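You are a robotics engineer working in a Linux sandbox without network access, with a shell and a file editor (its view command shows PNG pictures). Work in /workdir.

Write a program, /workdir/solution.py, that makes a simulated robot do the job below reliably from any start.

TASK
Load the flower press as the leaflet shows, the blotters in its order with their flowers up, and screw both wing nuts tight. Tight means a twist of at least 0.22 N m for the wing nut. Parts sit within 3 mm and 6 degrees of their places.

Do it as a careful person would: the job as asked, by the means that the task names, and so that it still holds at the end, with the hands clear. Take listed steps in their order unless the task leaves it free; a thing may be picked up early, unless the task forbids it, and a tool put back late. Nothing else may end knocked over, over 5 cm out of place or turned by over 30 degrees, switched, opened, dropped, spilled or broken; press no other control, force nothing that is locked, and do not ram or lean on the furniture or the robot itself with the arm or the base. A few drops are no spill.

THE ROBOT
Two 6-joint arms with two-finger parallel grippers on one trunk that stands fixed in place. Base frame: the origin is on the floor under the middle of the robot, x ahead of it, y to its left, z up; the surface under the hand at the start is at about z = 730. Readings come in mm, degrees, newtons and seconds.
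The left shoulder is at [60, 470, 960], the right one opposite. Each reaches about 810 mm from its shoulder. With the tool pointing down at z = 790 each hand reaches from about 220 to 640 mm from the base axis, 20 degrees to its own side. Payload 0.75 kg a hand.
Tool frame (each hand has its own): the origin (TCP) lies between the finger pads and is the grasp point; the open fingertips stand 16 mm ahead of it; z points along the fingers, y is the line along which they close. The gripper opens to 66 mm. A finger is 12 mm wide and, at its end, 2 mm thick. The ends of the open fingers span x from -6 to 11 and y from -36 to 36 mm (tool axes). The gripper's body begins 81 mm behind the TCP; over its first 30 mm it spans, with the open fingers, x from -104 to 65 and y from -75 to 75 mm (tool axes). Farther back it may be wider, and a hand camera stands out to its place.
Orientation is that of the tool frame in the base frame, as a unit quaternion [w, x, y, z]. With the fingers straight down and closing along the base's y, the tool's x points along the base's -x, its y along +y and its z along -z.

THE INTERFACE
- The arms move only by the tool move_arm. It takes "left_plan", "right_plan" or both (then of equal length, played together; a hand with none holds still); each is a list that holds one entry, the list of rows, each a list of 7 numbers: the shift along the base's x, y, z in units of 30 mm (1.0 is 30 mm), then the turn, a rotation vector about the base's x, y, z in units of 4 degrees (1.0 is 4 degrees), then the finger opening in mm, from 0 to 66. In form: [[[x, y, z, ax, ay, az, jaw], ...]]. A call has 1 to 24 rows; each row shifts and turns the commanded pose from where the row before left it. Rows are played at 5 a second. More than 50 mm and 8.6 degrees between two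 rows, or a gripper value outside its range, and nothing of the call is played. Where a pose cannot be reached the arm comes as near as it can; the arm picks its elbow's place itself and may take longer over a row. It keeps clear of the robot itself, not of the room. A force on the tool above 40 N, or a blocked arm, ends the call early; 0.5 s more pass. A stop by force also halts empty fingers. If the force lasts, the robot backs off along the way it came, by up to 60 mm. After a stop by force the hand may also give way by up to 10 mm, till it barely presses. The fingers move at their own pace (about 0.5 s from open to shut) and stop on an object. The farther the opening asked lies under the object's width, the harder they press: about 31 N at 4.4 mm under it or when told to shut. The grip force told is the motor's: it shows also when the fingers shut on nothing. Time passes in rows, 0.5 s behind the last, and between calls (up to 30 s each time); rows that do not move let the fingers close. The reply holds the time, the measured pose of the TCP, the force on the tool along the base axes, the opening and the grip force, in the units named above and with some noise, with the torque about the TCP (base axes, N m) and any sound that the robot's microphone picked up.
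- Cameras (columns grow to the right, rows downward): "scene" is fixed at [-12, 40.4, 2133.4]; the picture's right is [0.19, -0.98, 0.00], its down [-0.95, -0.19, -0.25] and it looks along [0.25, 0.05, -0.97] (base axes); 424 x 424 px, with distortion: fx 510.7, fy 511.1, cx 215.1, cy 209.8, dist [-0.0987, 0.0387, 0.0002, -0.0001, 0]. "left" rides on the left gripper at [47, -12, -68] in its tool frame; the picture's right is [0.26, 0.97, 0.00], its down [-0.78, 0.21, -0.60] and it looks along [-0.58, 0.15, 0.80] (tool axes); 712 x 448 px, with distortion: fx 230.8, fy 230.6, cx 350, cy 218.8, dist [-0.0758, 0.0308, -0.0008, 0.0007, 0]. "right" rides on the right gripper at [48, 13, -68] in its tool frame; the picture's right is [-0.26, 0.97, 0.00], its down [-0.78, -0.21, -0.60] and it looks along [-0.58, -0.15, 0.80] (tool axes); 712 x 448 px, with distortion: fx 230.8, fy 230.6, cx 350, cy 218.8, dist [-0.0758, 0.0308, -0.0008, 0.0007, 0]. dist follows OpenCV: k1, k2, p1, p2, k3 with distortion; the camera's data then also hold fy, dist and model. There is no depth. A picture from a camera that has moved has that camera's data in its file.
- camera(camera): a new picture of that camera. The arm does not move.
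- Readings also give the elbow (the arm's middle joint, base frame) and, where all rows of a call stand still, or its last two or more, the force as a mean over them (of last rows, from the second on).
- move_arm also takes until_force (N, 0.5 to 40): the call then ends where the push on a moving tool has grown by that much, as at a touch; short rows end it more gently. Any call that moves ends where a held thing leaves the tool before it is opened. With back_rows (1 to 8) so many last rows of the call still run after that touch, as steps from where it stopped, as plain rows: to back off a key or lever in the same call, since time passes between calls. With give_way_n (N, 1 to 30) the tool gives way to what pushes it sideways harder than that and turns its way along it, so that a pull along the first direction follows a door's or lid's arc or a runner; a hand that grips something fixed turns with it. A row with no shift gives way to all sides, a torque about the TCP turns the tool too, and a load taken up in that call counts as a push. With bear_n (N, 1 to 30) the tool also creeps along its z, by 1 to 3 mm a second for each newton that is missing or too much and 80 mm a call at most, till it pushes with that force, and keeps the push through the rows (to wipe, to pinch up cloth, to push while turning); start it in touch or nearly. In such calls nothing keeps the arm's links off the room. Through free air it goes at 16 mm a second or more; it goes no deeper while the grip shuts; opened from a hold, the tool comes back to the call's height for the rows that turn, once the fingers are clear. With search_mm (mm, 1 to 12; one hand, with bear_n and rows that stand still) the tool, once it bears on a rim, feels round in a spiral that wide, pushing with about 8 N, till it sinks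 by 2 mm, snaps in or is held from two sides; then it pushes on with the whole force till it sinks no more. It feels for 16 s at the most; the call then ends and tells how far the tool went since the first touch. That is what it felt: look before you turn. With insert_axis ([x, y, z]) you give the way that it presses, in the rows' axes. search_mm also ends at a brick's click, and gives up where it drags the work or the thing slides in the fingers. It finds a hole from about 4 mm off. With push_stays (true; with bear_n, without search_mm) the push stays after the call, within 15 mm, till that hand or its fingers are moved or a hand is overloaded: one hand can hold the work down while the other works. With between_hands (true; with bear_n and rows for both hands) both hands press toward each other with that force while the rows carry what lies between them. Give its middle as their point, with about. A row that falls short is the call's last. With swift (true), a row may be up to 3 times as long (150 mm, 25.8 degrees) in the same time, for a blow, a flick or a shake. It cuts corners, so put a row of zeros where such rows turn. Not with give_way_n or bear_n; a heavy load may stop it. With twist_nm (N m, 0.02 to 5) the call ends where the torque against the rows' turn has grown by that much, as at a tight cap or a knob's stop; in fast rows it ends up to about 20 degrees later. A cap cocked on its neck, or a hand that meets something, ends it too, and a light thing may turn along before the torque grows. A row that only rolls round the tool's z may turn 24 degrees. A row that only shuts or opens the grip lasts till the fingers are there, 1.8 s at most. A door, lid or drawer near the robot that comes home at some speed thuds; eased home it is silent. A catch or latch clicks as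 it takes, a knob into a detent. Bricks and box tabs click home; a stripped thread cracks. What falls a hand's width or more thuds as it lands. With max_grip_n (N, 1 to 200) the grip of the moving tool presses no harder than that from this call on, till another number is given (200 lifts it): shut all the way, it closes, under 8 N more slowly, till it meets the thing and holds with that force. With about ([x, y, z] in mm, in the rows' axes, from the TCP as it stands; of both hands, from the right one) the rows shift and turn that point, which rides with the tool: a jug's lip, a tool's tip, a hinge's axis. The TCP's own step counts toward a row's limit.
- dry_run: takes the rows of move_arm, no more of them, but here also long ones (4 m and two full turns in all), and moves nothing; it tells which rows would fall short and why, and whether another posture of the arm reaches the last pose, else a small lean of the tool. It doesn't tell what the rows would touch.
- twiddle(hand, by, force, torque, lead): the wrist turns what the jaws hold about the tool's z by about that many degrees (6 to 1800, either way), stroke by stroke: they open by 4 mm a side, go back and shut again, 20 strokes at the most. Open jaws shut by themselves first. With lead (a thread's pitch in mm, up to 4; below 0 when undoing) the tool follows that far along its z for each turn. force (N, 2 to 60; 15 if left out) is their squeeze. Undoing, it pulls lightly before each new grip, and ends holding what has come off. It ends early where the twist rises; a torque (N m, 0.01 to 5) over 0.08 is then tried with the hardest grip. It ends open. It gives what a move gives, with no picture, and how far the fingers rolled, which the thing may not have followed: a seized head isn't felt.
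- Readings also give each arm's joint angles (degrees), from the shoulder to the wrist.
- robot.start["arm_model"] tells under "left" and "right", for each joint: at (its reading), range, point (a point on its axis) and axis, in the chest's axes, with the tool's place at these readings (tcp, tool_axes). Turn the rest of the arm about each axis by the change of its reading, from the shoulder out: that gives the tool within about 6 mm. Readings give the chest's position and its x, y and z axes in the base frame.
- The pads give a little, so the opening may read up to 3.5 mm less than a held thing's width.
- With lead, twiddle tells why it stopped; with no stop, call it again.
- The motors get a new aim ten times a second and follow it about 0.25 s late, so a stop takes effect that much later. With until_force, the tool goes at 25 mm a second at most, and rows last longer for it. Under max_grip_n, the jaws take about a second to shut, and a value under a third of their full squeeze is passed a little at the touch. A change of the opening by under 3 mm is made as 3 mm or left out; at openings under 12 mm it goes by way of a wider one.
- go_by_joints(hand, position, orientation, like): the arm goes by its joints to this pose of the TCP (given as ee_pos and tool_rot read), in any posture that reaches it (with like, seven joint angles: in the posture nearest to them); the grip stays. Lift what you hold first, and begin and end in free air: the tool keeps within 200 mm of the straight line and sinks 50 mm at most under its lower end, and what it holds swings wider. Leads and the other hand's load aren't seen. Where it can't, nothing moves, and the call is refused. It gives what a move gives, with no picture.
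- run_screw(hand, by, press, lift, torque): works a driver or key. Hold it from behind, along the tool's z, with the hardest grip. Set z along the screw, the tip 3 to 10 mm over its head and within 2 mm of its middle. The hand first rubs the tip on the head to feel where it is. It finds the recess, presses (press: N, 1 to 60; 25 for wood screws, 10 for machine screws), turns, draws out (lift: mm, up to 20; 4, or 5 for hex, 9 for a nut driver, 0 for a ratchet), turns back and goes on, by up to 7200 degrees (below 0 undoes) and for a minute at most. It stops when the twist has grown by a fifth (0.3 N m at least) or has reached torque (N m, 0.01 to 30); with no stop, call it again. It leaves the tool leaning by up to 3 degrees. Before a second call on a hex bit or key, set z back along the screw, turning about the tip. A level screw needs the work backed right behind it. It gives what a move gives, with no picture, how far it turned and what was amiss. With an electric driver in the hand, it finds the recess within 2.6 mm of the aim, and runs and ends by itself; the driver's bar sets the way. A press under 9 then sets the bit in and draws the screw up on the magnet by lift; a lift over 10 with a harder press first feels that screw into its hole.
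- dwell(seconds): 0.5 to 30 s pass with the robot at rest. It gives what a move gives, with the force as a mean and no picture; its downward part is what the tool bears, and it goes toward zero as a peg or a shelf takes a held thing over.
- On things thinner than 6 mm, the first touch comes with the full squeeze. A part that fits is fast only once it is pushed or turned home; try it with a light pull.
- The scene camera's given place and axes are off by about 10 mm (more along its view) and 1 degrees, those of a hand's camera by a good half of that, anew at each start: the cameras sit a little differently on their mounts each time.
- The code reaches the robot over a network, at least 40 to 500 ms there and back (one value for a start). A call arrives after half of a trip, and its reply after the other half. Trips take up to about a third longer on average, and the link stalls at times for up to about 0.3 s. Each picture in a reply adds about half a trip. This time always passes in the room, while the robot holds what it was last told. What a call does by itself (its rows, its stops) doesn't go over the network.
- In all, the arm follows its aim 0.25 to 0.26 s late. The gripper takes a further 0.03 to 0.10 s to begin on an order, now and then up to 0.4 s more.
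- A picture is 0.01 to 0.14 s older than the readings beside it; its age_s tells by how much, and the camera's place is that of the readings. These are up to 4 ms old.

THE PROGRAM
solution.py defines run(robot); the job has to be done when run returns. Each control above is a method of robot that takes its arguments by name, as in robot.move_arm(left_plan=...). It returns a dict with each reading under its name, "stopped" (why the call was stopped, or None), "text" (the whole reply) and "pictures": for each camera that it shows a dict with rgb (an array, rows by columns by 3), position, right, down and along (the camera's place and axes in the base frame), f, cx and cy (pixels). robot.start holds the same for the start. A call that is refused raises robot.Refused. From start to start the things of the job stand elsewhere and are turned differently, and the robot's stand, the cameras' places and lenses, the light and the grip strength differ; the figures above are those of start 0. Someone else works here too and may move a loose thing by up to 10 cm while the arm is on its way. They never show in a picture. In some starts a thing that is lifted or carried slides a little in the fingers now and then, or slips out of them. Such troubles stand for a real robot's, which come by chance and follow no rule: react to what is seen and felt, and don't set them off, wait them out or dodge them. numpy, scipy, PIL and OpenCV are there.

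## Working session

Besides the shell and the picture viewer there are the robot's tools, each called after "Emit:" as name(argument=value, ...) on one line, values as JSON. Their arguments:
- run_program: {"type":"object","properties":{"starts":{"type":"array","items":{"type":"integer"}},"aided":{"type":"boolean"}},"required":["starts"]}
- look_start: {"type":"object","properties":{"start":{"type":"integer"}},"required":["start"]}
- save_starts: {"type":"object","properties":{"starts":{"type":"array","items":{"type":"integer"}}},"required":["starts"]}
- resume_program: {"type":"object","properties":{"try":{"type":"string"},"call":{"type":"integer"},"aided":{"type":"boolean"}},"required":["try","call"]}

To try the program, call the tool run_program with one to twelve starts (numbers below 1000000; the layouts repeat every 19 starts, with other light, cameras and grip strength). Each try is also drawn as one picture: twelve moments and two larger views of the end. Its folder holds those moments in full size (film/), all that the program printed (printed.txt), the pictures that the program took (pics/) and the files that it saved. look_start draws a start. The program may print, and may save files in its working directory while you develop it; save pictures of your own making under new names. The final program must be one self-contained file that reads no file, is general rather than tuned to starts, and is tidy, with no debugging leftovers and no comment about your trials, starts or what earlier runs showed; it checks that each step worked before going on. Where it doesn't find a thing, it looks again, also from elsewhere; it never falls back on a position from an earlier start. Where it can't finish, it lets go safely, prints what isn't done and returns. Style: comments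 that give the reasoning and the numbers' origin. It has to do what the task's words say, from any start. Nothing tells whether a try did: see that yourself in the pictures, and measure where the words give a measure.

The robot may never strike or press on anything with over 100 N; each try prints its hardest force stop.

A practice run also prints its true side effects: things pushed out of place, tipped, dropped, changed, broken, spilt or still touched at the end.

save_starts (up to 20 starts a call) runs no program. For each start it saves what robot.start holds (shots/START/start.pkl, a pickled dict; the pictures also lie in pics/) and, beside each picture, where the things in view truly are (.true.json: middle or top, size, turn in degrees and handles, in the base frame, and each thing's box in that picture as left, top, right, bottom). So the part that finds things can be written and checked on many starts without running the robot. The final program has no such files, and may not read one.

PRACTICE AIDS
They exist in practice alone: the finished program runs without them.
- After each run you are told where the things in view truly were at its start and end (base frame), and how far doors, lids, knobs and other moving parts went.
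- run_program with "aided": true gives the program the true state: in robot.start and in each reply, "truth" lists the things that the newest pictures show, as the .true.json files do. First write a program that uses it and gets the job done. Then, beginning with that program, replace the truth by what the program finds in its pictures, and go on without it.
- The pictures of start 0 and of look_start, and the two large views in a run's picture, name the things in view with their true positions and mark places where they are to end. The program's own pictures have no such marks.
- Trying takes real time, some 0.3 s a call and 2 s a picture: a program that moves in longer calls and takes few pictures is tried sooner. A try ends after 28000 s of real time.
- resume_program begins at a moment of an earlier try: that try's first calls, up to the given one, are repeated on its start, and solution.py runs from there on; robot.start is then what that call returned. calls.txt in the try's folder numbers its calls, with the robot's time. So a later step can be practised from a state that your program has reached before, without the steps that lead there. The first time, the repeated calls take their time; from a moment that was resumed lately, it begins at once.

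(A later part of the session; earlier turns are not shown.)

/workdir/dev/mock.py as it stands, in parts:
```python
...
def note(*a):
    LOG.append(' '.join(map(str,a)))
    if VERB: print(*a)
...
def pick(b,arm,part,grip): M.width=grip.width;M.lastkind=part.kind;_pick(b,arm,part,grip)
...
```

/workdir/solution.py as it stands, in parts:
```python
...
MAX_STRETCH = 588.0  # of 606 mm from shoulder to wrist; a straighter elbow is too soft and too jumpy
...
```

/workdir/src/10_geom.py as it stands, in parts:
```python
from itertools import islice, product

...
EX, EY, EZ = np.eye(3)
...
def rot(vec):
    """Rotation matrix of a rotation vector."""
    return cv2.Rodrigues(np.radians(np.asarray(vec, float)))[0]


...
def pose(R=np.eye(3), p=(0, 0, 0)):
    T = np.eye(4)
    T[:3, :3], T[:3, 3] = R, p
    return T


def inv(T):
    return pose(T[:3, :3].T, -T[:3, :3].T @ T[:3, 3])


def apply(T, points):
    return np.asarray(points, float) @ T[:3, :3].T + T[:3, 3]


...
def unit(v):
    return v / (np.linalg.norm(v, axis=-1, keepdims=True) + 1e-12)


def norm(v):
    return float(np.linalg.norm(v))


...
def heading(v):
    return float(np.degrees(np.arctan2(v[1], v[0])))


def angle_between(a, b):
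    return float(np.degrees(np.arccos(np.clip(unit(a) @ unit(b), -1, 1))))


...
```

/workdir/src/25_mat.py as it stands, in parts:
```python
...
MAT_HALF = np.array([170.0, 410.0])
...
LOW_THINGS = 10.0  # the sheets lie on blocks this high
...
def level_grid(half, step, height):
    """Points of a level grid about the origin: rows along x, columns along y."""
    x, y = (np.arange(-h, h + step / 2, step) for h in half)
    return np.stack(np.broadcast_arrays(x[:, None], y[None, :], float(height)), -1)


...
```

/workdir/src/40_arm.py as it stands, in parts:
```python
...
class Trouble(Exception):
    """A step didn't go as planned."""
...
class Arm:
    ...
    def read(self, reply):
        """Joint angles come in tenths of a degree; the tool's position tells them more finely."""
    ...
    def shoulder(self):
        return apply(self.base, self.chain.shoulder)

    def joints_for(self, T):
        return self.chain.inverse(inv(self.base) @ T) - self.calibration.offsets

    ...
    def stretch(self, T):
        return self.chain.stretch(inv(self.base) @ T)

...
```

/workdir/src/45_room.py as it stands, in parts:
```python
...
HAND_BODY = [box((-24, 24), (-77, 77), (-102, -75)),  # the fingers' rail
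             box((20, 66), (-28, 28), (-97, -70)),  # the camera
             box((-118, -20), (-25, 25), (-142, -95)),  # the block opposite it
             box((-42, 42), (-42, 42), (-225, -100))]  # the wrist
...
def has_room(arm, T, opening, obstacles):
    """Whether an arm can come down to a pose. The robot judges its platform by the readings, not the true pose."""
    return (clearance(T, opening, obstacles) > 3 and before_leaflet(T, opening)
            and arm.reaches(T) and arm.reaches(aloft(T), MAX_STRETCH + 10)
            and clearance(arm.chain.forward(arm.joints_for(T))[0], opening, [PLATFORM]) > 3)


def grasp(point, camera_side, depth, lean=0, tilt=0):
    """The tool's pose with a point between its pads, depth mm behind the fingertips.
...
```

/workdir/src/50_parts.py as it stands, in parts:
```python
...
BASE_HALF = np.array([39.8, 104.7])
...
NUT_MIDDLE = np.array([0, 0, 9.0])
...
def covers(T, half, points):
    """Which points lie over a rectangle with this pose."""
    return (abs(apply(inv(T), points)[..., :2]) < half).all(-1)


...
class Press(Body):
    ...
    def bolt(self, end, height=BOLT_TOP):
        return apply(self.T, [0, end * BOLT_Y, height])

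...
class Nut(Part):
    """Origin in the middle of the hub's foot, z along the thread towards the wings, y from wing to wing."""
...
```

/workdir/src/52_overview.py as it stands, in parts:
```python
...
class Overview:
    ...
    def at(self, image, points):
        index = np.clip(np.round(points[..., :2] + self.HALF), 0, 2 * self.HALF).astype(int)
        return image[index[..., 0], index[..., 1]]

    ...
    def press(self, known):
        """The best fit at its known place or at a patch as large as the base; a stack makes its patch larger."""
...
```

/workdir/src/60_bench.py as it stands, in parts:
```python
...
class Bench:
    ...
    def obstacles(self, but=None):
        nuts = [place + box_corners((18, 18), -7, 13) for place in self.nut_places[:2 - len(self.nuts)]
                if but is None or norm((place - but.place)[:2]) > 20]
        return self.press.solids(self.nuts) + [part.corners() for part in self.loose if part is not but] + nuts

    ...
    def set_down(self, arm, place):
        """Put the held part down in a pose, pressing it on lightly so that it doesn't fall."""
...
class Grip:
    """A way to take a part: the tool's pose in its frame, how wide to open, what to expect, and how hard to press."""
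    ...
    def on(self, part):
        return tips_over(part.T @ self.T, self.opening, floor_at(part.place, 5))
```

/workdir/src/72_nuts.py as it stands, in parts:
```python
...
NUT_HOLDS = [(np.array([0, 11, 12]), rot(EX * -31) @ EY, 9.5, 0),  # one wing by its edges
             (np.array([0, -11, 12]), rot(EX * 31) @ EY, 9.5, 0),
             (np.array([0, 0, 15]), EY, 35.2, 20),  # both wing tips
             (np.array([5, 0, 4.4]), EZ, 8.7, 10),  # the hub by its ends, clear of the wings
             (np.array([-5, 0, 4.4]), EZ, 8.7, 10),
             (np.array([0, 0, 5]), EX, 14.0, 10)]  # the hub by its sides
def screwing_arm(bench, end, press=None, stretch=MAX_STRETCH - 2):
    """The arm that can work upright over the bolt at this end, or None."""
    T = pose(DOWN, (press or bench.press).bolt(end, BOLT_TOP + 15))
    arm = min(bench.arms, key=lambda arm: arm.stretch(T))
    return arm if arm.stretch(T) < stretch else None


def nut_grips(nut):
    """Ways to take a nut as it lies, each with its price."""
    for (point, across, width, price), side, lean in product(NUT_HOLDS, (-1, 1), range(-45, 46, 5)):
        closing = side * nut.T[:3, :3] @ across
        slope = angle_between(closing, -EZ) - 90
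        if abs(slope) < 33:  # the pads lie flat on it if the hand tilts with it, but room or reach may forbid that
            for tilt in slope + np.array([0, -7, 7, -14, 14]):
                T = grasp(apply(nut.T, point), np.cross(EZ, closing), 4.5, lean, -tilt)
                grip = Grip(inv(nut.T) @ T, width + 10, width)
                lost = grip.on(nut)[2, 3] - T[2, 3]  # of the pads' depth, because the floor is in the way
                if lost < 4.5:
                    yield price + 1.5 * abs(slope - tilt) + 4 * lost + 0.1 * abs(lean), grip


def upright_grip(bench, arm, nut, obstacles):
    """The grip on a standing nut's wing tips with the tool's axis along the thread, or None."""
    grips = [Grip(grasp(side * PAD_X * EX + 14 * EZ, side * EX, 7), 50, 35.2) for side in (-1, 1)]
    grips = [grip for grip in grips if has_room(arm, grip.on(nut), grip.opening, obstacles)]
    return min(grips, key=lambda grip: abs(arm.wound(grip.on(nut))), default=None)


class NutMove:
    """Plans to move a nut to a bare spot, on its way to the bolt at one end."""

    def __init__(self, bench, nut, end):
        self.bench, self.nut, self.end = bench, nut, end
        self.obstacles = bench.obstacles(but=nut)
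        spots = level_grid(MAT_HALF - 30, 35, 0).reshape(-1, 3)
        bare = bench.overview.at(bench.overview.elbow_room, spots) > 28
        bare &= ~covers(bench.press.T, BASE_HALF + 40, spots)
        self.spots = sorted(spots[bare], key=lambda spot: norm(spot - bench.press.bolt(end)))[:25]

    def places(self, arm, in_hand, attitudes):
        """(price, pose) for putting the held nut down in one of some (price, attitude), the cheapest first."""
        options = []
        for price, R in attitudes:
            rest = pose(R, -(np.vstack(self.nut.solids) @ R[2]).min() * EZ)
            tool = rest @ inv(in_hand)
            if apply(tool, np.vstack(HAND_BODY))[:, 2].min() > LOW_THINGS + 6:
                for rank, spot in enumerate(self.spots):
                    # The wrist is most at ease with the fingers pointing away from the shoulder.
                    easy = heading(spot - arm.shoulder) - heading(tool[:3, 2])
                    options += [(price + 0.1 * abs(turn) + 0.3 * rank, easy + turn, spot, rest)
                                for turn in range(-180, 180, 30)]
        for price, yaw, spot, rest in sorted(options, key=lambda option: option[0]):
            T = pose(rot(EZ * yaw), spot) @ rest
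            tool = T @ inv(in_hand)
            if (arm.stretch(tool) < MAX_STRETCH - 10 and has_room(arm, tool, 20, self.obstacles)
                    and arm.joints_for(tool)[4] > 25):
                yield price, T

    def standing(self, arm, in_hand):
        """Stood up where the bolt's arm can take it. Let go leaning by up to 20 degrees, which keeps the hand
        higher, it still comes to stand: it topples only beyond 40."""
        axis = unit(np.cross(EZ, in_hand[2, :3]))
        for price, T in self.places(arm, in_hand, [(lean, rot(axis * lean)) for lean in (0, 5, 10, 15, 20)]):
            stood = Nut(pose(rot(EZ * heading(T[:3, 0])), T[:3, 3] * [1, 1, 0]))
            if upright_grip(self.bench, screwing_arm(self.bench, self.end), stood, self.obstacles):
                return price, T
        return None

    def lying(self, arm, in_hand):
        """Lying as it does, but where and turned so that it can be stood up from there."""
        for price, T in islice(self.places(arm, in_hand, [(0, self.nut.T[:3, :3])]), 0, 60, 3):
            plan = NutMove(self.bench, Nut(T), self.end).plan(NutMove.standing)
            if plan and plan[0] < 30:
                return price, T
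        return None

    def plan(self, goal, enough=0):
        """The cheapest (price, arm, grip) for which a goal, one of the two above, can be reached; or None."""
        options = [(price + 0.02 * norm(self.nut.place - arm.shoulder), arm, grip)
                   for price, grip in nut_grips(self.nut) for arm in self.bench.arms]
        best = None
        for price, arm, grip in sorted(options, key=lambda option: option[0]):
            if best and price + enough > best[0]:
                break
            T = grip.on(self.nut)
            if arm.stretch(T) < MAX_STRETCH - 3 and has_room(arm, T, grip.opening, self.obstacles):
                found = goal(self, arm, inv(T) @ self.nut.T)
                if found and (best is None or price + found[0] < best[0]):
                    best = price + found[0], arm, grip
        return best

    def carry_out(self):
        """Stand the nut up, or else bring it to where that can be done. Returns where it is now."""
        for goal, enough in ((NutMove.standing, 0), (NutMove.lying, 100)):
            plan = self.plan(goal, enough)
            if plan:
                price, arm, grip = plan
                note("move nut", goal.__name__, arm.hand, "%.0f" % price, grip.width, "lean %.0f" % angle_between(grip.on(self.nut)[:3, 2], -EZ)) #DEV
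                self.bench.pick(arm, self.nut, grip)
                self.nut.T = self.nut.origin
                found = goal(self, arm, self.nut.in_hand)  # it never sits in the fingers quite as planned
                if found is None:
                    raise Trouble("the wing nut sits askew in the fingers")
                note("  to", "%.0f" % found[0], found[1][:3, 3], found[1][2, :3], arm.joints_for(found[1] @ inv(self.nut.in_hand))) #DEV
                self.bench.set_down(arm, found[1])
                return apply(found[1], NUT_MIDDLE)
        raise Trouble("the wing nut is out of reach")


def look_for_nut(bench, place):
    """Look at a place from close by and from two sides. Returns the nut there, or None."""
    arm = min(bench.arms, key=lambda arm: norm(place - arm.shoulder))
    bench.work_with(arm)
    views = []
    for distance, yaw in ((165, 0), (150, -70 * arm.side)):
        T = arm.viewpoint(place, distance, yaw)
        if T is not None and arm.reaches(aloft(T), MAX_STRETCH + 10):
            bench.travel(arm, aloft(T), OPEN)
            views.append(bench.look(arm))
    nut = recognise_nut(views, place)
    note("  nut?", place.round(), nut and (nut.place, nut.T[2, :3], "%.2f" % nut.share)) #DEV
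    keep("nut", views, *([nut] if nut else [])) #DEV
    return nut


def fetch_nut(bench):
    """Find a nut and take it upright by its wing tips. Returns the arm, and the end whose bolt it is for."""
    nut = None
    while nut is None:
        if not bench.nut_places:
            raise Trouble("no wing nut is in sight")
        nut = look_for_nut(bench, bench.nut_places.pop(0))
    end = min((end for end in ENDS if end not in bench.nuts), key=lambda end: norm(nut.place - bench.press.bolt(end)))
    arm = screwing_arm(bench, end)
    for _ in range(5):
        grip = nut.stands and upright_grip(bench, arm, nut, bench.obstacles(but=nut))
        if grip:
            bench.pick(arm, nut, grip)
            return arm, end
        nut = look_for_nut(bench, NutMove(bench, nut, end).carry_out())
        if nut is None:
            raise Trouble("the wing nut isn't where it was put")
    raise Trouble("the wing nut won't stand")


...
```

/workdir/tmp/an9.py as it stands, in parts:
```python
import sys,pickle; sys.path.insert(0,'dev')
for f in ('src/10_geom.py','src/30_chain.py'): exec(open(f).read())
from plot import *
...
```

```bash
cd /workdir && python3 - <<'EOF'
p='src/72_nuts.py';s=open(p).read()
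old=s[s.index("def nut_grips(nut):"):s.index("def upright_grip")]
new='''def nut_grips(nut):
    """Ways to take a nut as it lies, each with its price.

    The pads should lie flat on it. Where room or reach forbid that they may be a little askew: the nut yields.
    """
    for (point, across, width, price), side in product(NUT_HOLDS, (-1, 1)):
        closing = side * nut.T[:3, :3] @ across
        slope = angle_between(closing, -EZ) - 90
        if abs(slope) < 33:
            for lean, tilt, turn in product(range(-48, 49, 4), (0, -7, 7, -14, 14), (0, -12, 12)):
                T = grasp(apply(nut.T, point), rot(EZ * turn) @ np.cross(EZ, closing), 4.5, lean, tilt - slope)
                grip = Grip(inv(nut.T) @ T, width + 10, width)
                lost = grip.on(nut)[2, 3] - T[2, 3]  # of the pads' depth, because the floor is in the way
                if lost < 4.5:
                    yield price + 1.5 * abs(tilt) + 1.5 * abs(turn) + 4 * lost + 0.1 * abs(lean), grip


'''
s=s.replace(old,new)
old=s[s.index("class NutMove:"):s.index("def look_for_nut")]
new='''class NutMove:
    """Plans to move a nut to a bare spot, on its way to the bolt at one end."""

    GOOD = 40  # the price of a sound plan; one for a nut that lies handy is about 25

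    def __init__(self, bench, nut, end):
        self.bench, self.nut, self.end = bench, nut, end
        self.obstacles = bench.obstacles(but=nut)
        self.grips = sorted(nut_grips(nut), key=lambda option: option[0])
        spots = level_grid(MAT_HALF - 30, 35, 0).reshape(-1, 3)
        bare = bench.overview.at(bench.overview.elbow_room, spots) > 28
        bare &= ~covers(bench.press.T, BASE_HALF + 40, spots)
        self.spots = sorted(spots[bare], key=lambda spot: norm(spot - bench.press.bolt(end)))[:25]

    def rests(self, in_hand, stand):
        """(price, pose at the origin) for letting go of the held nut, with the hand clear of the mat.

        Stood up, it may lean by 20 degrees, which keeps the hand higher: it topples only beyond 40.
        """
        axis = unit(np.cross(EZ, in_hand[2, :3]))
        attitudes = [(lean, rot(axis * lean)) for lean in (0, 5, 10, 15, 20)] if stand else [(0, self.nut.T[:3, :3])]
        rests = [(price, pose(R, -(np.vstack(self.nut.solids) @ R[2]).min() * EZ)) for price, R in attitudes]
        body = apply(inv(in_hand), np.vstack(HAND_BODY))
        return [(price, T) for price, T in rests if apply(T, body)[:, 2].min() > LOW_THINGS + 5][:2]

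    def place(self, arm, in_hand, stand):
        """The cheapest (price, pose) to put the held nut down at, or None: standing where the bolt's arm
        can take it upright, or else lying as it does, but where and turned so that it can be stood up."""
        options, checks = [], 0
        for (price, rest), (rank, spot) in product(self.rests(in_hand, stand), enumerate(self.spots)):
            # The wrist is most at ease with the fingers, or else the nut's foot, pointing away from the shoulder.
            way = (rest @ inv(in_hand))[:3, 2] if stand else -rest[:3, 2]
            easy = heading(spot - arm.shoulder) - heading(way)
            options += [(price + 0.1 * abs(turn) + 0.3 * rank, easy + turn, spot, rest) for turn in range(-180, 180, 30)]
        for price, yaw, spot, rest in sorted(options, key=lambda option: option[0]):
            T = pose(rot(EZ * yaw), spot) @ rest
            tool = T @ inv(in_hand)
            if (arm.stretch(tool) > MAX_STRETCH - 10 or not has_room(arm, tool, 20, self.obstacles)
                    or arm.joints_for(tool)[4] < 25):
                continue
            if stand:
                stood = Nut(pose(rot(EZ * heading(T[:3, 0])), T[:3, 3] * [1, 1, 0]))
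                if upright_grip(screwing_arm(self.bench, self.end), stood, self.obstacles):
                    return price, T
            elif NutMove(self.bench, Nut(T), self.end).plan(True, self.GOOD, first=True):
                return price, T
            elif (checks := checks + 1) > 12:
                break
        return None

    def plan(self, stand, limit, first=False):
        """The cheapest (or the first) plan under a price limit, as (arm, grip); None if there is none."""
        best = None
        arms = sorted(self.bench.arms, key=lambda arm: norm(self.nut.place - arm.shoulder))
        for (price, grip), arm in product(self.grips, arms):
            if price >= limit or (first and best):
                break
            T = grip.on(self.nut)
            in_hand = inv(T) @ self.nut.T
            if (arm.stretch(T) < MAX_STRETCH - 2 and any(price + more < limit for more, _ in self.rests(in_hand, stand))
                    and has_room(arm, T, grip.opening, self.obstacles)):
                found = self.place(arm, in_hand, stand)
                if found and price + found[0] < limit:
                    best, limit = (arm, grip), price + found[0]
        self.dbg = limit #DEV
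        return best

    def carry_out(self):
        """Stand the nut up, or else bring it to where that goes well. Returns where it is then."""
        for stand, limit in ((True, self.GOOD + 5), (False, 35), (True, 80), (False, 120)):
            plan = self.plan(stand, limit, first=not stand)
            if plan:
                arm, grip = plan
                note("move nut", "stand" if stand else "lay", arm.hand, "%.0f" % self.dbg, grip.width, "lean %.0f" % angle_between(grip.on(self.nut)[:3, 2], -EZ)) #DEV
                self.bench.pick(arm, self.nut, grip)
                self.nut.T = self.nut.origin
                found = self.place(arm, self.nut.in_hand, stand)  # it never sits in the fingers quite as planned
                if found is None:
                    raise Trouble("the wing nut sits askew in the fingers")
                note("  to", "%.0f" % found[0], found[1][:3, 3], found[1][2, :3], arm.joints_for(found[1] @ inv(self.nut.in_hand))) #DEV
                self.bench.set_down(arm, found[1])
                return apply(found[1], NUT_MIDDLE)
        raise Trouble("the wing nut is out of reach")


'''
s=s.replace(old,new)
s=s.replace("def upright_grip(bench, arm, nut, obstacles)","def upright_grip(arm, nut, obstacles)").replace("upright_grip(bench, arm, nut, bench","upright_grip(arm, nut, bench")
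s=s.replace('''        if not bench.nut_places:
            raise Trouble("no wing nut is in sight")
        nut = look_for_nut(bench, bench.nut_places.pop(0))
''','''        if not bench.nut_places:
            raise Trouble("no wing nut is in sight")
        # The farther one goes first: the hand has to lean low over the bolts for it.
        distances = [min(norm(place - arm.shoulder) for arm in bench.arms) for place in bench.nut_places]
        nut = look_for_nut(bench, bench.nut_places.pop(np.argmax(distances[:2 - len(bench.nuts)])))
''')
open(p,'w').write(s)
p='src/10_geom.py';s=open(p).read()
s=s.replace("from itertools import islice, product","from itertools import product");open(p,'w').write(s)
EOF
(timeout 570 python3 dev/mock.py 0 1 2 3 4 5 6 7 8 9 > tmp/m1.txt 2>&1 & timeout 570 python3 dev/mock.py 10 11 12 13 14 15 16 17 18 > tmp/m2.txt 2>&1; wait); cat tmp/m1.txt tmp/m2.txt | sed 's/move nut //g' | tr -d "'" | cut -c1-400
```

```text
0 L0 left 2 [29, 33] sim 985s calls 454 pics 191 cpu 58s {floor: (-1.4, 253,   held [ 0.  0. -0.  0. -0.  0)} [stand right 21 9.5 lean 44, stand left 12 9.5 lean 38]
1 L1 left 2 [31, 32] sim 983s calls 452 pics 191 cpu 51s {} [stand left 17 9.5 lean 38, stand left 21 9.5 lean 44]
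2 L2 left 2 [28, 32] sim 1102s calls 509 pics 207 cpu 74s {floor: (-2.4, 234,   held [0. 0. 0. 0. 0. 0.] 0.9)} [lay right 14 8.7 lean 36, stand right 17 9.5 lean 46, lay right 19 9.5 lean 32, stand left 26 9.5 lean 44]
3 L3 left 2 [30, 28] sim 1010s calls 461 pics 199 cpu 64s {} [lay left 0 9.5 lean 4, stand left 26 9.5 lean 36, stand right 21 9.5 lean 44]
4 L4 left 2 [32, 29] sim 984s calls 452 pics 191 cpu 52s {} [stand left 43 9.5 lean 40, stand right 24 9.5 lean 48]
5 L5 left 2 [32, 29] sim 1027s calls 464 pics 199 cpu 60s {} [stand right 31 9.5 lean 28, lay right 18 8.7 lean 20, stand left 31 9.5 lean 32]
6 L6 left 2 [32, 32] sim 1011s calls 454 pics 191 cpu 52s {floor: (-2.4, 231,   part [-187.75  298.92   -1.5)} [stand left 25 9.5 lean 21, stand left 11 9.5 lean 36]
7 L7 left 2 [30, 31] sim 975s calls 455 pics 191 cpu 53s {floor: (-1.4, 213,   held [-0. -0. -0. -0.  0.  0)} [stand left 8 9.5 lean 40, stand left 26 9.5 lean 21]
8 L8 left 2 [29, 29] sim 988s calls 461 pics 191 cpu 54s {} [stand right 42 9.5 lean 39, stand left 12 9.5 lean 46]
10 L10 left 2 [32, 29] sim 1022s calls 464 pics 191 cpu 55s {platform: (-6.9, 240,   started [ 0.    0.   -6.59]), floor: (-8.0, 245,   part [-180.  129.   -9.] [0.)} [stand left 18 9.5 lean 36, stand left 5 9.5 lean 35]
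11 L11 left 2 [30, 31] sim 1181s calls 559 pics 221 cpu 84s {press: (-8.3, 551,   press [-8.84 26.92] -27.9 50)} [slide left [ 0.  21.9 62.7] [-28.  28.   0.   0.   0. -28.], lay left 9 9.5 lean 40, stand left 25 9.5 lean 36, lay left 4 9.5 lean 0, stand left 27 9.5 lean 36, slide left [ 0.  21.9 62.7] [ 28.84 -26.92   0.     0.     0.    27.93]]
Stopped because the washer is out of reach. Not done: putting on the right washer; looking for the wing nuts; setting on wing nut 1; setting on wing nut 2; running the left nut down; running the right nut down; tightening the right nut; tightening the left nut; sliding the press back.
12 L12 left 3 [] sim 487s calls 202 pics 124 cpu 29s {} [TROUBLE the washer is out of reach, TROUBLE the washer is out of reach, TROUBLE the washer is out of reach, TROUBLE the washer is out of reach]
13 L13 left 2 [33, 33] sim 1043s calls 479 pics 199 cpu 63s {} [lay left 12 8.7 lean 12, stand left 17 9.5 lean 46, stand left 12 9.5 lean 32]
14 L14 left 2 [32, 33] sim 1061s calls 482 pics 199 cpu 63s {} [lay left 0 9.5 lean 14, stand left 16 9.5 lean 38, stand left 12 9.5 lean 28]
15 L15 left 2 [29, 33] sim 1177s calls 549 pics 221 cpu 87s {press: (-8.2, 541,   press [-8.84 26.92] -27.9 50), floor: (-1.0, 335,   held [ 0.  0.  0.  0. -0. -0)} [slide left [ 0.  21.9 62.7] [-28.  28.   0.   0.   0. -28.], lay left 1 9.5 lean 16, stand left 22 9.5 lean 42, lay left 13 8.7 lean 20, stand left 29 9.5 lean 40, slide left [ 0.  21.9 62.7] [ 28.84 -26.92   0.     0.     0.    27.93
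16 L16 left 2 [28, 33] sim 1016s calls 476 pics 199 cpu 60s {} [stand right 25 9.5 lean 21, stand right 5 9.5 lean 36, stand left 12 9.5 lean 38]
17 L17 left 2 [33, 30] sim 1027s calls 482 pics 199 cpu 74s {press: (-0.1, 55,   pushed [ 0.08  0.05 -8.87  0), floor: (-2.4, 243,   held [-0. -0. -0.  0.  0.  0)} [lay right 24 8.7 lean 14, stand right 16 9.5 lean 38, stand left 43 9.5 lean 21]
```

```bash
cd /workdir && ls && wc -l src/* dev/* && cat build.sh && cat src/10_geom.py src/20_vision.py
```

```text
__pycache__
build.sh
dev
pics
runs
shots
solution.py
src
start0
tmp
   105 src/10_geom.py
   307 src/20_vision.py
    95 src/25_mat.py
    60 src/30_chain.py
    97 src/35_calib.py
   323 src/40_arm.py
    70 src/45_room.py
   208 src/50_parts.py
    92 src/52_overview.py
    57 src/55_leaflet.py
   261 src/60_bench.py
   139 src/70_stack.py
   200 src/72_nuts.py
    72 src/74_press.py
    96 src/76_screw.py
    32 src/90_run.py
    48 dev/common.py
    37 dev/exp1.py
    60 dev/exp10.py
    37 dev/exp11.py
    39 dev/exp12.py
    35 dev/exp13.py
    41 dev/exp14.py
    36 dev/exp15.py
    35 dev/exp16.py
    32 dev/exp2.py
    26 dev/exp3.py
    19 dev/exp4.py
     3 dev/exp5.py
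    16 dev/exp6.py
    20 dev/exp7.py
    17 dev/exp8.py
    46 dev/exp9.py
    55 dev/harness.py
    38 dev/kin.py
    69 dev/lib.py
   134 dev/mock.py
    17 dev/plot.py
    74 dev/trk0.py
  3148 total
#!/bin/bash
# build.sh            : final solution.py (src without #DEV lines)
# build.sh dev files  : src + harness + dev files
cd /workdir
if [ $# -eq 0 ]; then cat src/*.py | grep -v '#DEV' > solution.py; else cat src/*.py dev/harness.py "$@" > solution.py; fi
python3 -m py_compile solution.py && wc -l solution.py
from itertools import product

import cv2
import numpy as np

HANDS = ("left", "right")
EX, EY, EZ = np.eye(3)
DOWN = np.diag([-1.0, 1.0, -1.0])  # fingers straight down, closing along the base's y


# ---------------------------------------------------------------- geometry (mm and degrees)

def rot(vec):
    """Rotation matrix of a rotation vector."""
    return cv2.Rodrigues(np.radians(np.asarray(vec, float)))[0]


def rotvec(R):
    """Rotation vector of a matrix; OpenCV rounds tiny turns to zero, so those go by the sine."""
    sine = np.array([R[2, 1] - R[1, 2], R[0, 2] - R[2, 0], R[1, 0] - R[0, 1]]) / 2
    if np.trace(R[:3, :3]) > 2.9999:
        return np.degrees(sine)
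    return np.degrees(cv2.Rodrigues(np.ascontiguousarray(R[:3, :3]))[0].ravel())


def pose(R=np.eye(3), p=(0, 0, 0)):
    T = np.eye(4)
    T[:3, :3], T[:3, 3] = R, p
    return T


def inv(T):
    return pose(T[:3, :3].T, -T[:3, :3].T @ T[:3, 3])


def apply(T, points):
    return np.asarray(points, float) @ T[:3, :3].T + T[:3, 3]


def moved(T, step):
    """T shifted by step[:3] and turned about its own origin by step[3:], in the outer axes."""
    return pose(rot(step[3:]) @ T[:3, :3], T[:3, 3] + step[:3])


def shifted(T, shift):
    return pose(T[:3, :3], T[:3, 3] + shift)


def gap(T, origin):
    """The step that takes origin to T: moved(origin, gap(T, origin)) is T."""
    return np.r_[T[:3, 3] - origin[:3, 3], rotvec(T[:3, :3] @ origin[:3, :3].T)]


def unit(v):
    return v / (np.linalg.norm(v, axis=-1, keepdims=True) + 1e-12)


def norm(v):
    return float(np.linalg.norm(v))


def wrap(angle, period=360.0):
    return (angle + period / 2) % period - period / 2


def heading(v):
    return float(np.degrees(np.arctan2(v[1], v[0])))


def angle_between(a, b):
    return float(np.degrees(np.arccos(np.clip(unit(a) @ unit(b), -1, 1))))


def nearest_rotation(M):
    u, _, vt = np.linalg.svd(np.asarray(M, float))
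    return u @ vt


def from_quaternion(q):
    w, v = q[0], np.array(q[1:], float)
    return rot(unit(v) * 2 * np.degrees(np.arctan2(norm(v), w)))


def to_quaternion(R):
    half = np.radians(rotvec(R)) / 2
    return [float(np.cos(norm(half))), *map(float, unit(half) * np.sin(norm(half)))]


def spread(shift, turn):
    """Covariance of a pose from the deviations of its shift and its turn."""
    return np.diag(np.r_[np.broadcast_to(shift, 3), np.broadcast_to(turn, 3)].astype(float) ** 2)


def lever(arm):
    """How a step of a pose shows as a step of a point that rides on it, arm away."""
    x, y, z = np.radians(arm)
    A = np.eye(6)
    A[:3, 3:] = [[0, z, -y], [-z, 0, x], [y, -x, 0]]
    return A


def both_axes(R):
    return np.kron(np.eye(2), R[:3, :3])


# ---------------------------------------------------------------- pictures and edge fitting

def balanced(rgb):
    """The picture without its colour cast: scaled so that the mat has red 0.65 and blue 0.73 of its green."""
    c = rgb[::4, ::4].reshape(-1, 3)
    mat = c[(c[:, 1] > 1.25 * c[:, 0] + 3) & (c[:, 1] > 1.1 * c[:, 2])]
    if len(mat) < 500:
        return rgb
    return rgb * np.float32([0.65, 1, 0.73] / np.median(mat / mat[:, 1:2], 0))


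def greenness(c):
    """About 0.25 on the mat in any light, 0.05 or less on everything that lies on it."""
    return (c[..., 1] - np.maximum(c[..., 0], c[..., 2])) / (c[..., 1] + 10)


def is_green(c):
    return greenness(c) > 0.15


def is_solid(c):
    return (greenness(c) < 0.10) & (c.max(-1) > 60)


def is_dark(c):
    return (c.max(-1) < 105) & (np.ptp(c, axis=-1) < 0.3 * c.max(-1) + 4)


def blueness(c):
    """Blue over green: under 0.45 for brass, 0.5 to 0.7 for wood, 0.73 for the mat and over 0.78 for steel."""
    return c[..., 2] / (c[..., 1] + 1)


def is_brass(c):
    return (blueness(c) < 0.45) & (c[..., 0] > c[..., 1])


def is_glint(c):
    """Brass that mirrors a lamp: as bright in green as in red, which sunlit wood is not."""
    return (c[..., 1] > 190) & (abs(c[..., 0] - c[..., 1]) < 0.15 * c[..., 1]) & (blueness(c) < 0.9)


# For each kind of edge: whether the colours just inside and just outside of it fit.
EDGE_TESTS = {
    "solid": lambda a, b: is_solid(a) & is_green(b),
    "mat": lambda a, b: is_green(a) & is_solid(b),
    "finger": lambda a, b: is_dark(a) & (b.max(-1) > a.max(-1) + 25),
    "any": lambda a, b: is_solid(a),
    "steel": lambda a, b: ~is_green(a) & (blueness(a) > 0.72) & (is_green(b) | (blueness(b) < blueness(a) - 0.08)),
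    "brass": lambda a, b: np.where(is_glint(a), a[..., 1] > b[..., 1] + 35,
                                   (blueness(a) < 0.55) & (blueness(b) > blueness(a) + 0.12)),
}


FIXED = spread(1e-3, 1e-3)  # the covariance of a pose that a fit is to leave alone


class View:
    """A picture, with the pose T of its camera and that pose's covariance."""

    def __init__(self, picture):
        self.rgb = balanced(np.asarray(picture["rgb"], np.float32))
        self.smooth = cv2.GaussianBlur(self.rgb, (0, 0), 0.7)
        axes = np.c_[picture["right"], picture["down"], picture["along"]]
        self.T = pose(nearest_rotation(axes), picture["position"])
        self.cov = spread(10, 4)
        self.focal = np.array([picture["f"], picture.get("fy", picture["f"])])
        self.centre = np.array([picture["cx"], picture["cy"]])
        self.dist = np.array(picture.get("dist", np.zeros(5)), float)
        self.size = np.array(self.rgb.shape[1::-1])
        self.screens = []  # what blocks the view: (its body or None, inward normals of its cone of sight, its top)

    @property
    def eye(self):
        return self.T[:3, 3]

    def add_screen(self, corners, owner=None):
        """Note a convex thing, given by its corners, as hiding what lies behind it."""
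        rays = unit((corners - self.eye) @ self.T[:3, :3])
        normals = np.array([unit(np.cross(a, b)) for a in rays for b in rays if a @ b < 1 - 1e-9])
        self.screens.append((owner, normals[(normals @ rays.T).min(1) > -1e-9], corners[:, 2].max()))

    def shows(self, points, owner=None):
        """Which points lie in the picture and at least a degree clear of what blocks the view."""
        free = self.inside(self.project(points), 3)
        rays = unit((points - self.eye) @ self.T[:3, :3])
        for body, normals, top in self.screens:
            if body is None or body is not owner:
                free &= ((rays @ normals.T).min(-1) < -0.017) | (points[..., 2] > top - 1)
        return free

    def project(self, points, T=None):
        """Pixels of points; those behind the camera land far outside the picture."""
        T = self.T if T is None else T
        local = (points - T[:3, 3]) @ T[:3, :3]
        xy = local[..., :2] / np.maximum(local[..., 2:], 1e-3)
        xy = np.where(local[..., 2:] > 1, np.clip(xy, -5, 5), 5)
        x, y = xy[..., 0], xy[..., 1]
        k1, k2, p1, p2, k3 = self.dist
        r2 = x * x + y * y
        radial = 1 + r2 * (k1 + r2 * (k2 + r2 * k3))
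        u = x * radial + 2 * p1 * x * y + p2 * (r2 + 2 * x * x)
        v = y * radial + 2 * p2 * x * y + p1 * (r2 + 2 * y * y)
        return np.stack([u, v], -1) * self.focal + self.centre

    def ground(self, pixel, height):
        """The point at a height that a pixel shows."""
        K = np.array([[self.focal[0], 0, self.centre[0]], [0, self.focal[1], self.centre[1]], [0, 0, 1]])
        ray = self.T[:3, :3] @ np.r_[cv2.undistortPoints(np.array([[pixel]], float), K, self.dist)[0, 0], 1]
        return self.eye + ray * (height - self.eye[2]) / ray[2]

    def inside(self, pixels, margin=2):
        return ((pixels >= margin) & (pixels <= self.size - 1 - margin)).all(-1)

    def sample(self, pixels, image=None):
        """Interpolated values at an array of pixels of any shape."""
        image = self.smooth if image is None else image
        flat = np.asarray(pixels, np.float32).reshape(-1, 2)
        rows = np.zeros((len(flat) // 1024 + 1, 1024, 2), np.float32)  # remap wants a map under 32k a side
        rows.reshape(-1, 2)[:len(flat)] = np.clip(flat, -10, 5000)
        values = cv2.remap(image, rows, None, cv2.INTER_LINEAR, borderMode=cv2.BORDER_REPLICATE)
        return values.reshape(-1, *image.shape[2:])[:len(flat)].reshape(pixels.shape[:-1] + image.shape[2:])

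    def find_edges(self, kind, pixels, normals, reach):
        """Search along each normal for an edge of this kind: (offset in pixels, found)."""
        t = np.arange(-reach - 3, reach + 3.1, 0.5)
        line = pixels[:, None] + normals[:, None] * t[None, :, None]
        if kind == "line":
            # The grid is faint, so average along it; a line is a ridge in the red, on green.
            along = (normals[:, ::-1] * [1, -1])[:, None]
            colours = np.mean([self.sample(line + along * k) for k in (-3, -1.5, 0, 1.5, 3)], 0)
            level = colours[..., 0] + colours[..., 1] + colours[..., 2]
            sides = level[:, 1:-11], level[:, 11:-1]
            strength = level[:, 6:-6] - (sides[0] + sides[1]) / 2
            fits = is_green(colours[:, :-12]) & is_green(colours[:, 12:])
            fits &= level[:, 6:-6] - np.maximum(*sides) > 0.012 * level[:, 6:-6] + 2
        else:
            colours = self.sample(line)
            strength = np.linalg.norm(colours[:, 7:-5] - colours[:, 5:-7], axis=2)
            fits = EDGE_TESTS[kind](colours[:, :-12], colours[:, 12:]) & (strength > 5)
        t = t[6:-6]
        peak = np.zeros_like(fits)
        peak[:, 1:-1] = (strength[:, 1:-1] >= strength[:, :-2]) & (strength[:, 1:-1] >= strength[:, 2:])
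        score = np.where(fits & peak, strength, 0) * np.exp(-0.5 * (t / reach) ** 2)
        best, rows = np.clip(score.argmax(1), 1, len(t) - 2), np.arange(len(pixels))
        before, at, after = (strength[rows, best + k] for k in (-1, 0, 1))
        fraction = np.clip((before - after) / np.minimum(2 * (before - 2 * at + after), -1e-6), -1, 1)
        offset = t[best] + fraction / 2
        return offset, (score[rows, best] > 0) & self.inside(pixels + normals * offset[:, None], 3)


def segment(kind, start, end, outward, step):
    """Samples of a straight edge: (kind, points, tangents, outward directions)."""
    start, end = np.array(start, float), np.array(end, float)
    count = max(2, int(norm(end - start) / step))
    points = start + (np.arange(count)[:, None] + 0.5) / count * (end - start)
    return kind, points, np.tile(unit(end - start), (count, 1)), np.tile(np.array(outward, float), (count, 1))


def box(x, y, z):
    return np.array([[a, b, c] for a in x for b in y for c in z], float)


def box_corners(half, low, high):
    return box((-half[0], half[0]), (-half[1], half[1]), (low, high))


def ring(count):
    angles = (np.arange(count) + 0.5) * 2 * np.pi / count
    return np.c_[np.cos(angles), np.sin(angles), np.zeros(count)]


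def circle(kind, centre, radius, count):
    radial = ring(count)
    return kind, np.array(centre, float) + radius * radial, np.cross(EZ, radial), radial


def box_outline(kind, half, low, high, eye, step):
    """Silhouette of an upright box seen from above: the lower edge of a side that shows, else the upper."""
    edges = []
    for axis in (0, 1):
        for side in (-1, 1):
            outward, along = side * np.eye(3)[axis], np.eye(3)[1 - axis] * (half[1 - axis] - 2)
            middle = outward * half[axis] + EZ * (low if eye[axis] * side > half[axis] else high)
            edges.append(segment(kind, middle - along, middle + along, outward, step))
    return edges


def silhouette(kind, solids, eye, step):
    """The outline of convex solids, each given by its corners, without the parts that overlap."""
    sight = unit(np.vstack(solids).mean(0) - eye)
    across = unit(np.cross(sight, np.eye(3)[abs(sight).argmin()]))
    plane, distance = np.c_[across, np.cross(sight, across)], norm(solids[0][0] - eye)

    def flat(points):
        return (distance * (points - eye) @ plane / ((points - eye) @ sight)[:, None]).astype(np.float32)

    hulls = [solid[cv2.convexHull(flat(solid), returnPoints=False)[:, 0]] for solid in solids]
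    outlines, edges = [flat(hull) for hull in hulls], []
    for k, hull in enumerate(hulls):
        sides = np.roll(hull, -1, 0) - hull
        lengths = np.linalg.norm(np.roll(outlines[k], -1, 0) - outlines[k], axis=1)
        run = np.arange(step / 2, lengths.sum(), step)
        index = np.searchsorted(np.cumsum(lengths), run)
        points = hull[index] + sides[index] * (1 - (np.cumsum(lengths)[index] - run) / lengths[index])[:, None]
        outward = unit(np.cross(sides[index], points - eye))
        outward *= np.sign(((points - solids[k].mean(0)) * outward).sum(1))[:, None]
        bare = [all(cv2.pointPolygonTest(outline, tuple(map(float, spot)), True) < -1
                    for j, outline in enumerate(outlines) if j != k) for spot in flat(points)]
        edges.append((kind, points[bare], unit(sides[index])[bare], outward[bare]))
    return edges


def cylinder(radius, low, high, count=32):
    return np.vstack([radius * ring(count) + z * EZ for z in (low, high)])


class Body:
    """A rigid thing with a pose T, that pose's covariance, and edges(eye) in its own frame."""

    def __init__(self, T, cov=FIXED):
        self.T, self.cov = T, cov
        self.seen = self.expected = 0  # edge samples that the last fit matched, and had in view

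    @property
    def place(self):
        return self.T[:3, 3]

    @property
    def share(self):
        return self.seen / max(self.expected, 1)

    def edges(self, eye):
        raise NotImplementedError


def match_edges(view, body, reach):
    """Pair the body's edge samples with edges in the picture: (points, pixels, normals), samples in view."""
    edges = body.edges(apply(inv(body.T), view.eye))
    eye, matches, in_view = inv(body.T) @ view.T, [], 0
    for kind in sorted({edge[0] for edge in edges}):
        points, tangents, outward = (np.vstack([e[k] for e in edges if e[0] == kind]) for k in (1, 2, 3))
        pixels = view.project(points, eye)
        normals = unit(view.project(points + 0.1 * tangents, eye) - pixels)[:, ::-1] * [1, -1]
        normals *= np.sign(((view.project(points + 0.1 * outward, eye) - pixels) * normals).sum(1))[:, None]
        keep = view.shows(apply(body.T, points), body)
        if keep.any():
            points, pixels, normals = points[keep], pixels[keep], normals[keep]
            offset, found = view.find_edges(kind, pixels, normals, reach)
            matches.append((points[found], (pixels + normals * offset[:, None])[found], normals[found]))
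            in_view += keep.sum()
    if not matches:
        return (np.zeros((0, 3)), np.zeros((0, 2)), np.zeros((0, 2))), 0
    return tuple(np.vstack([m[k] for m in matches]) for k in range(3)), in_view


def fit(views, bodies, reaches):
    """Adjust the poses of views and bodies to the edges in the pictures, searching ever closer.

    The poses and covariances at the call are the priors. Covariances are left as they are;
    the information matrix of the result is returned, views first.
    """
    items = list(views) + list(bodies)
    priors = [item.T.copy() for item in items]
    prior_weight = np.zeros((6 * len(items),) * 2)
    for k, item in enumerate(items):
        prior_weight[6 * k:6 * k + 6, 6 * k:6 * k + 6] = np.linalg.inv(item.cov)
    for reach in reaches:
        pairs = [(i, len(views) + j, *match_edges(view, body, reach))
                 for i, view in enumerate(views) for j, body in enumerate(bodies)]
        for _ in range(3):
            H = prior_weight.copy()
            slope = prior_weight @ np.concatenate([gap(item.T, prior) for item, prior in zip(items, priors)])
            for body in bodies:
                body.seen = body.expected = 0
            for i, j, (points, pixels, normals), in_view in pairs:
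                view, body = items[i], items[j]
                body.expected += in_view
                if not len(points):
                    continue
                world = apply(body.T, points)
                probes = world + 0.01 * np.r_[np.zeros((1, 3)), np.eye(3)][:, None]
                errors = ((view.project(probes) - pixels) * normals).sum(-1)
                error, gradient = errors[0], (errors[1:] - errors[0]).T / 0.01
                jacobian = np.hstack([-gradient, -np.radians(np.cross(world - view.eye, gradient)),
                                      gradient, np.radians(np.cross(world - body.T[:3, 3], gradient))])
                # Edges are found to 0.2 px, but neighbours err alike: count each as 0.6 px.
                weight = 1 / (1 + (error / max(0.7, reach / 4)) ** 2) ** 2 / max(0.6, reach / 6) ** 2
                index = np.r_[6 * i:6 * i + 6, 6 * j:6 * j + 6]
                H[np.ix_(index, index)] += jacobian.T @ (weight[:, None] * jacobian)
                slope[index] += jacobian.T @ (weight * error)
                body.seen += int((abs(error) < 1).sum())
            for item, step in zip(items, -np.linalg.solve(H, slope).reshape(-1, 6)):
                item.T = moved(item.T, step)
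    return H


def refit(views, body, reaches, cov):
    """Fit a body to pictures whose poses stay as they are."""
    known, body.cov = [view.cov for view in views], cov
    for view in views:
        view.cov = FIXED
    fit(views, [body], reaches)
    for view, view_cov in zip(views, known):
        view.cov = view_cov
```

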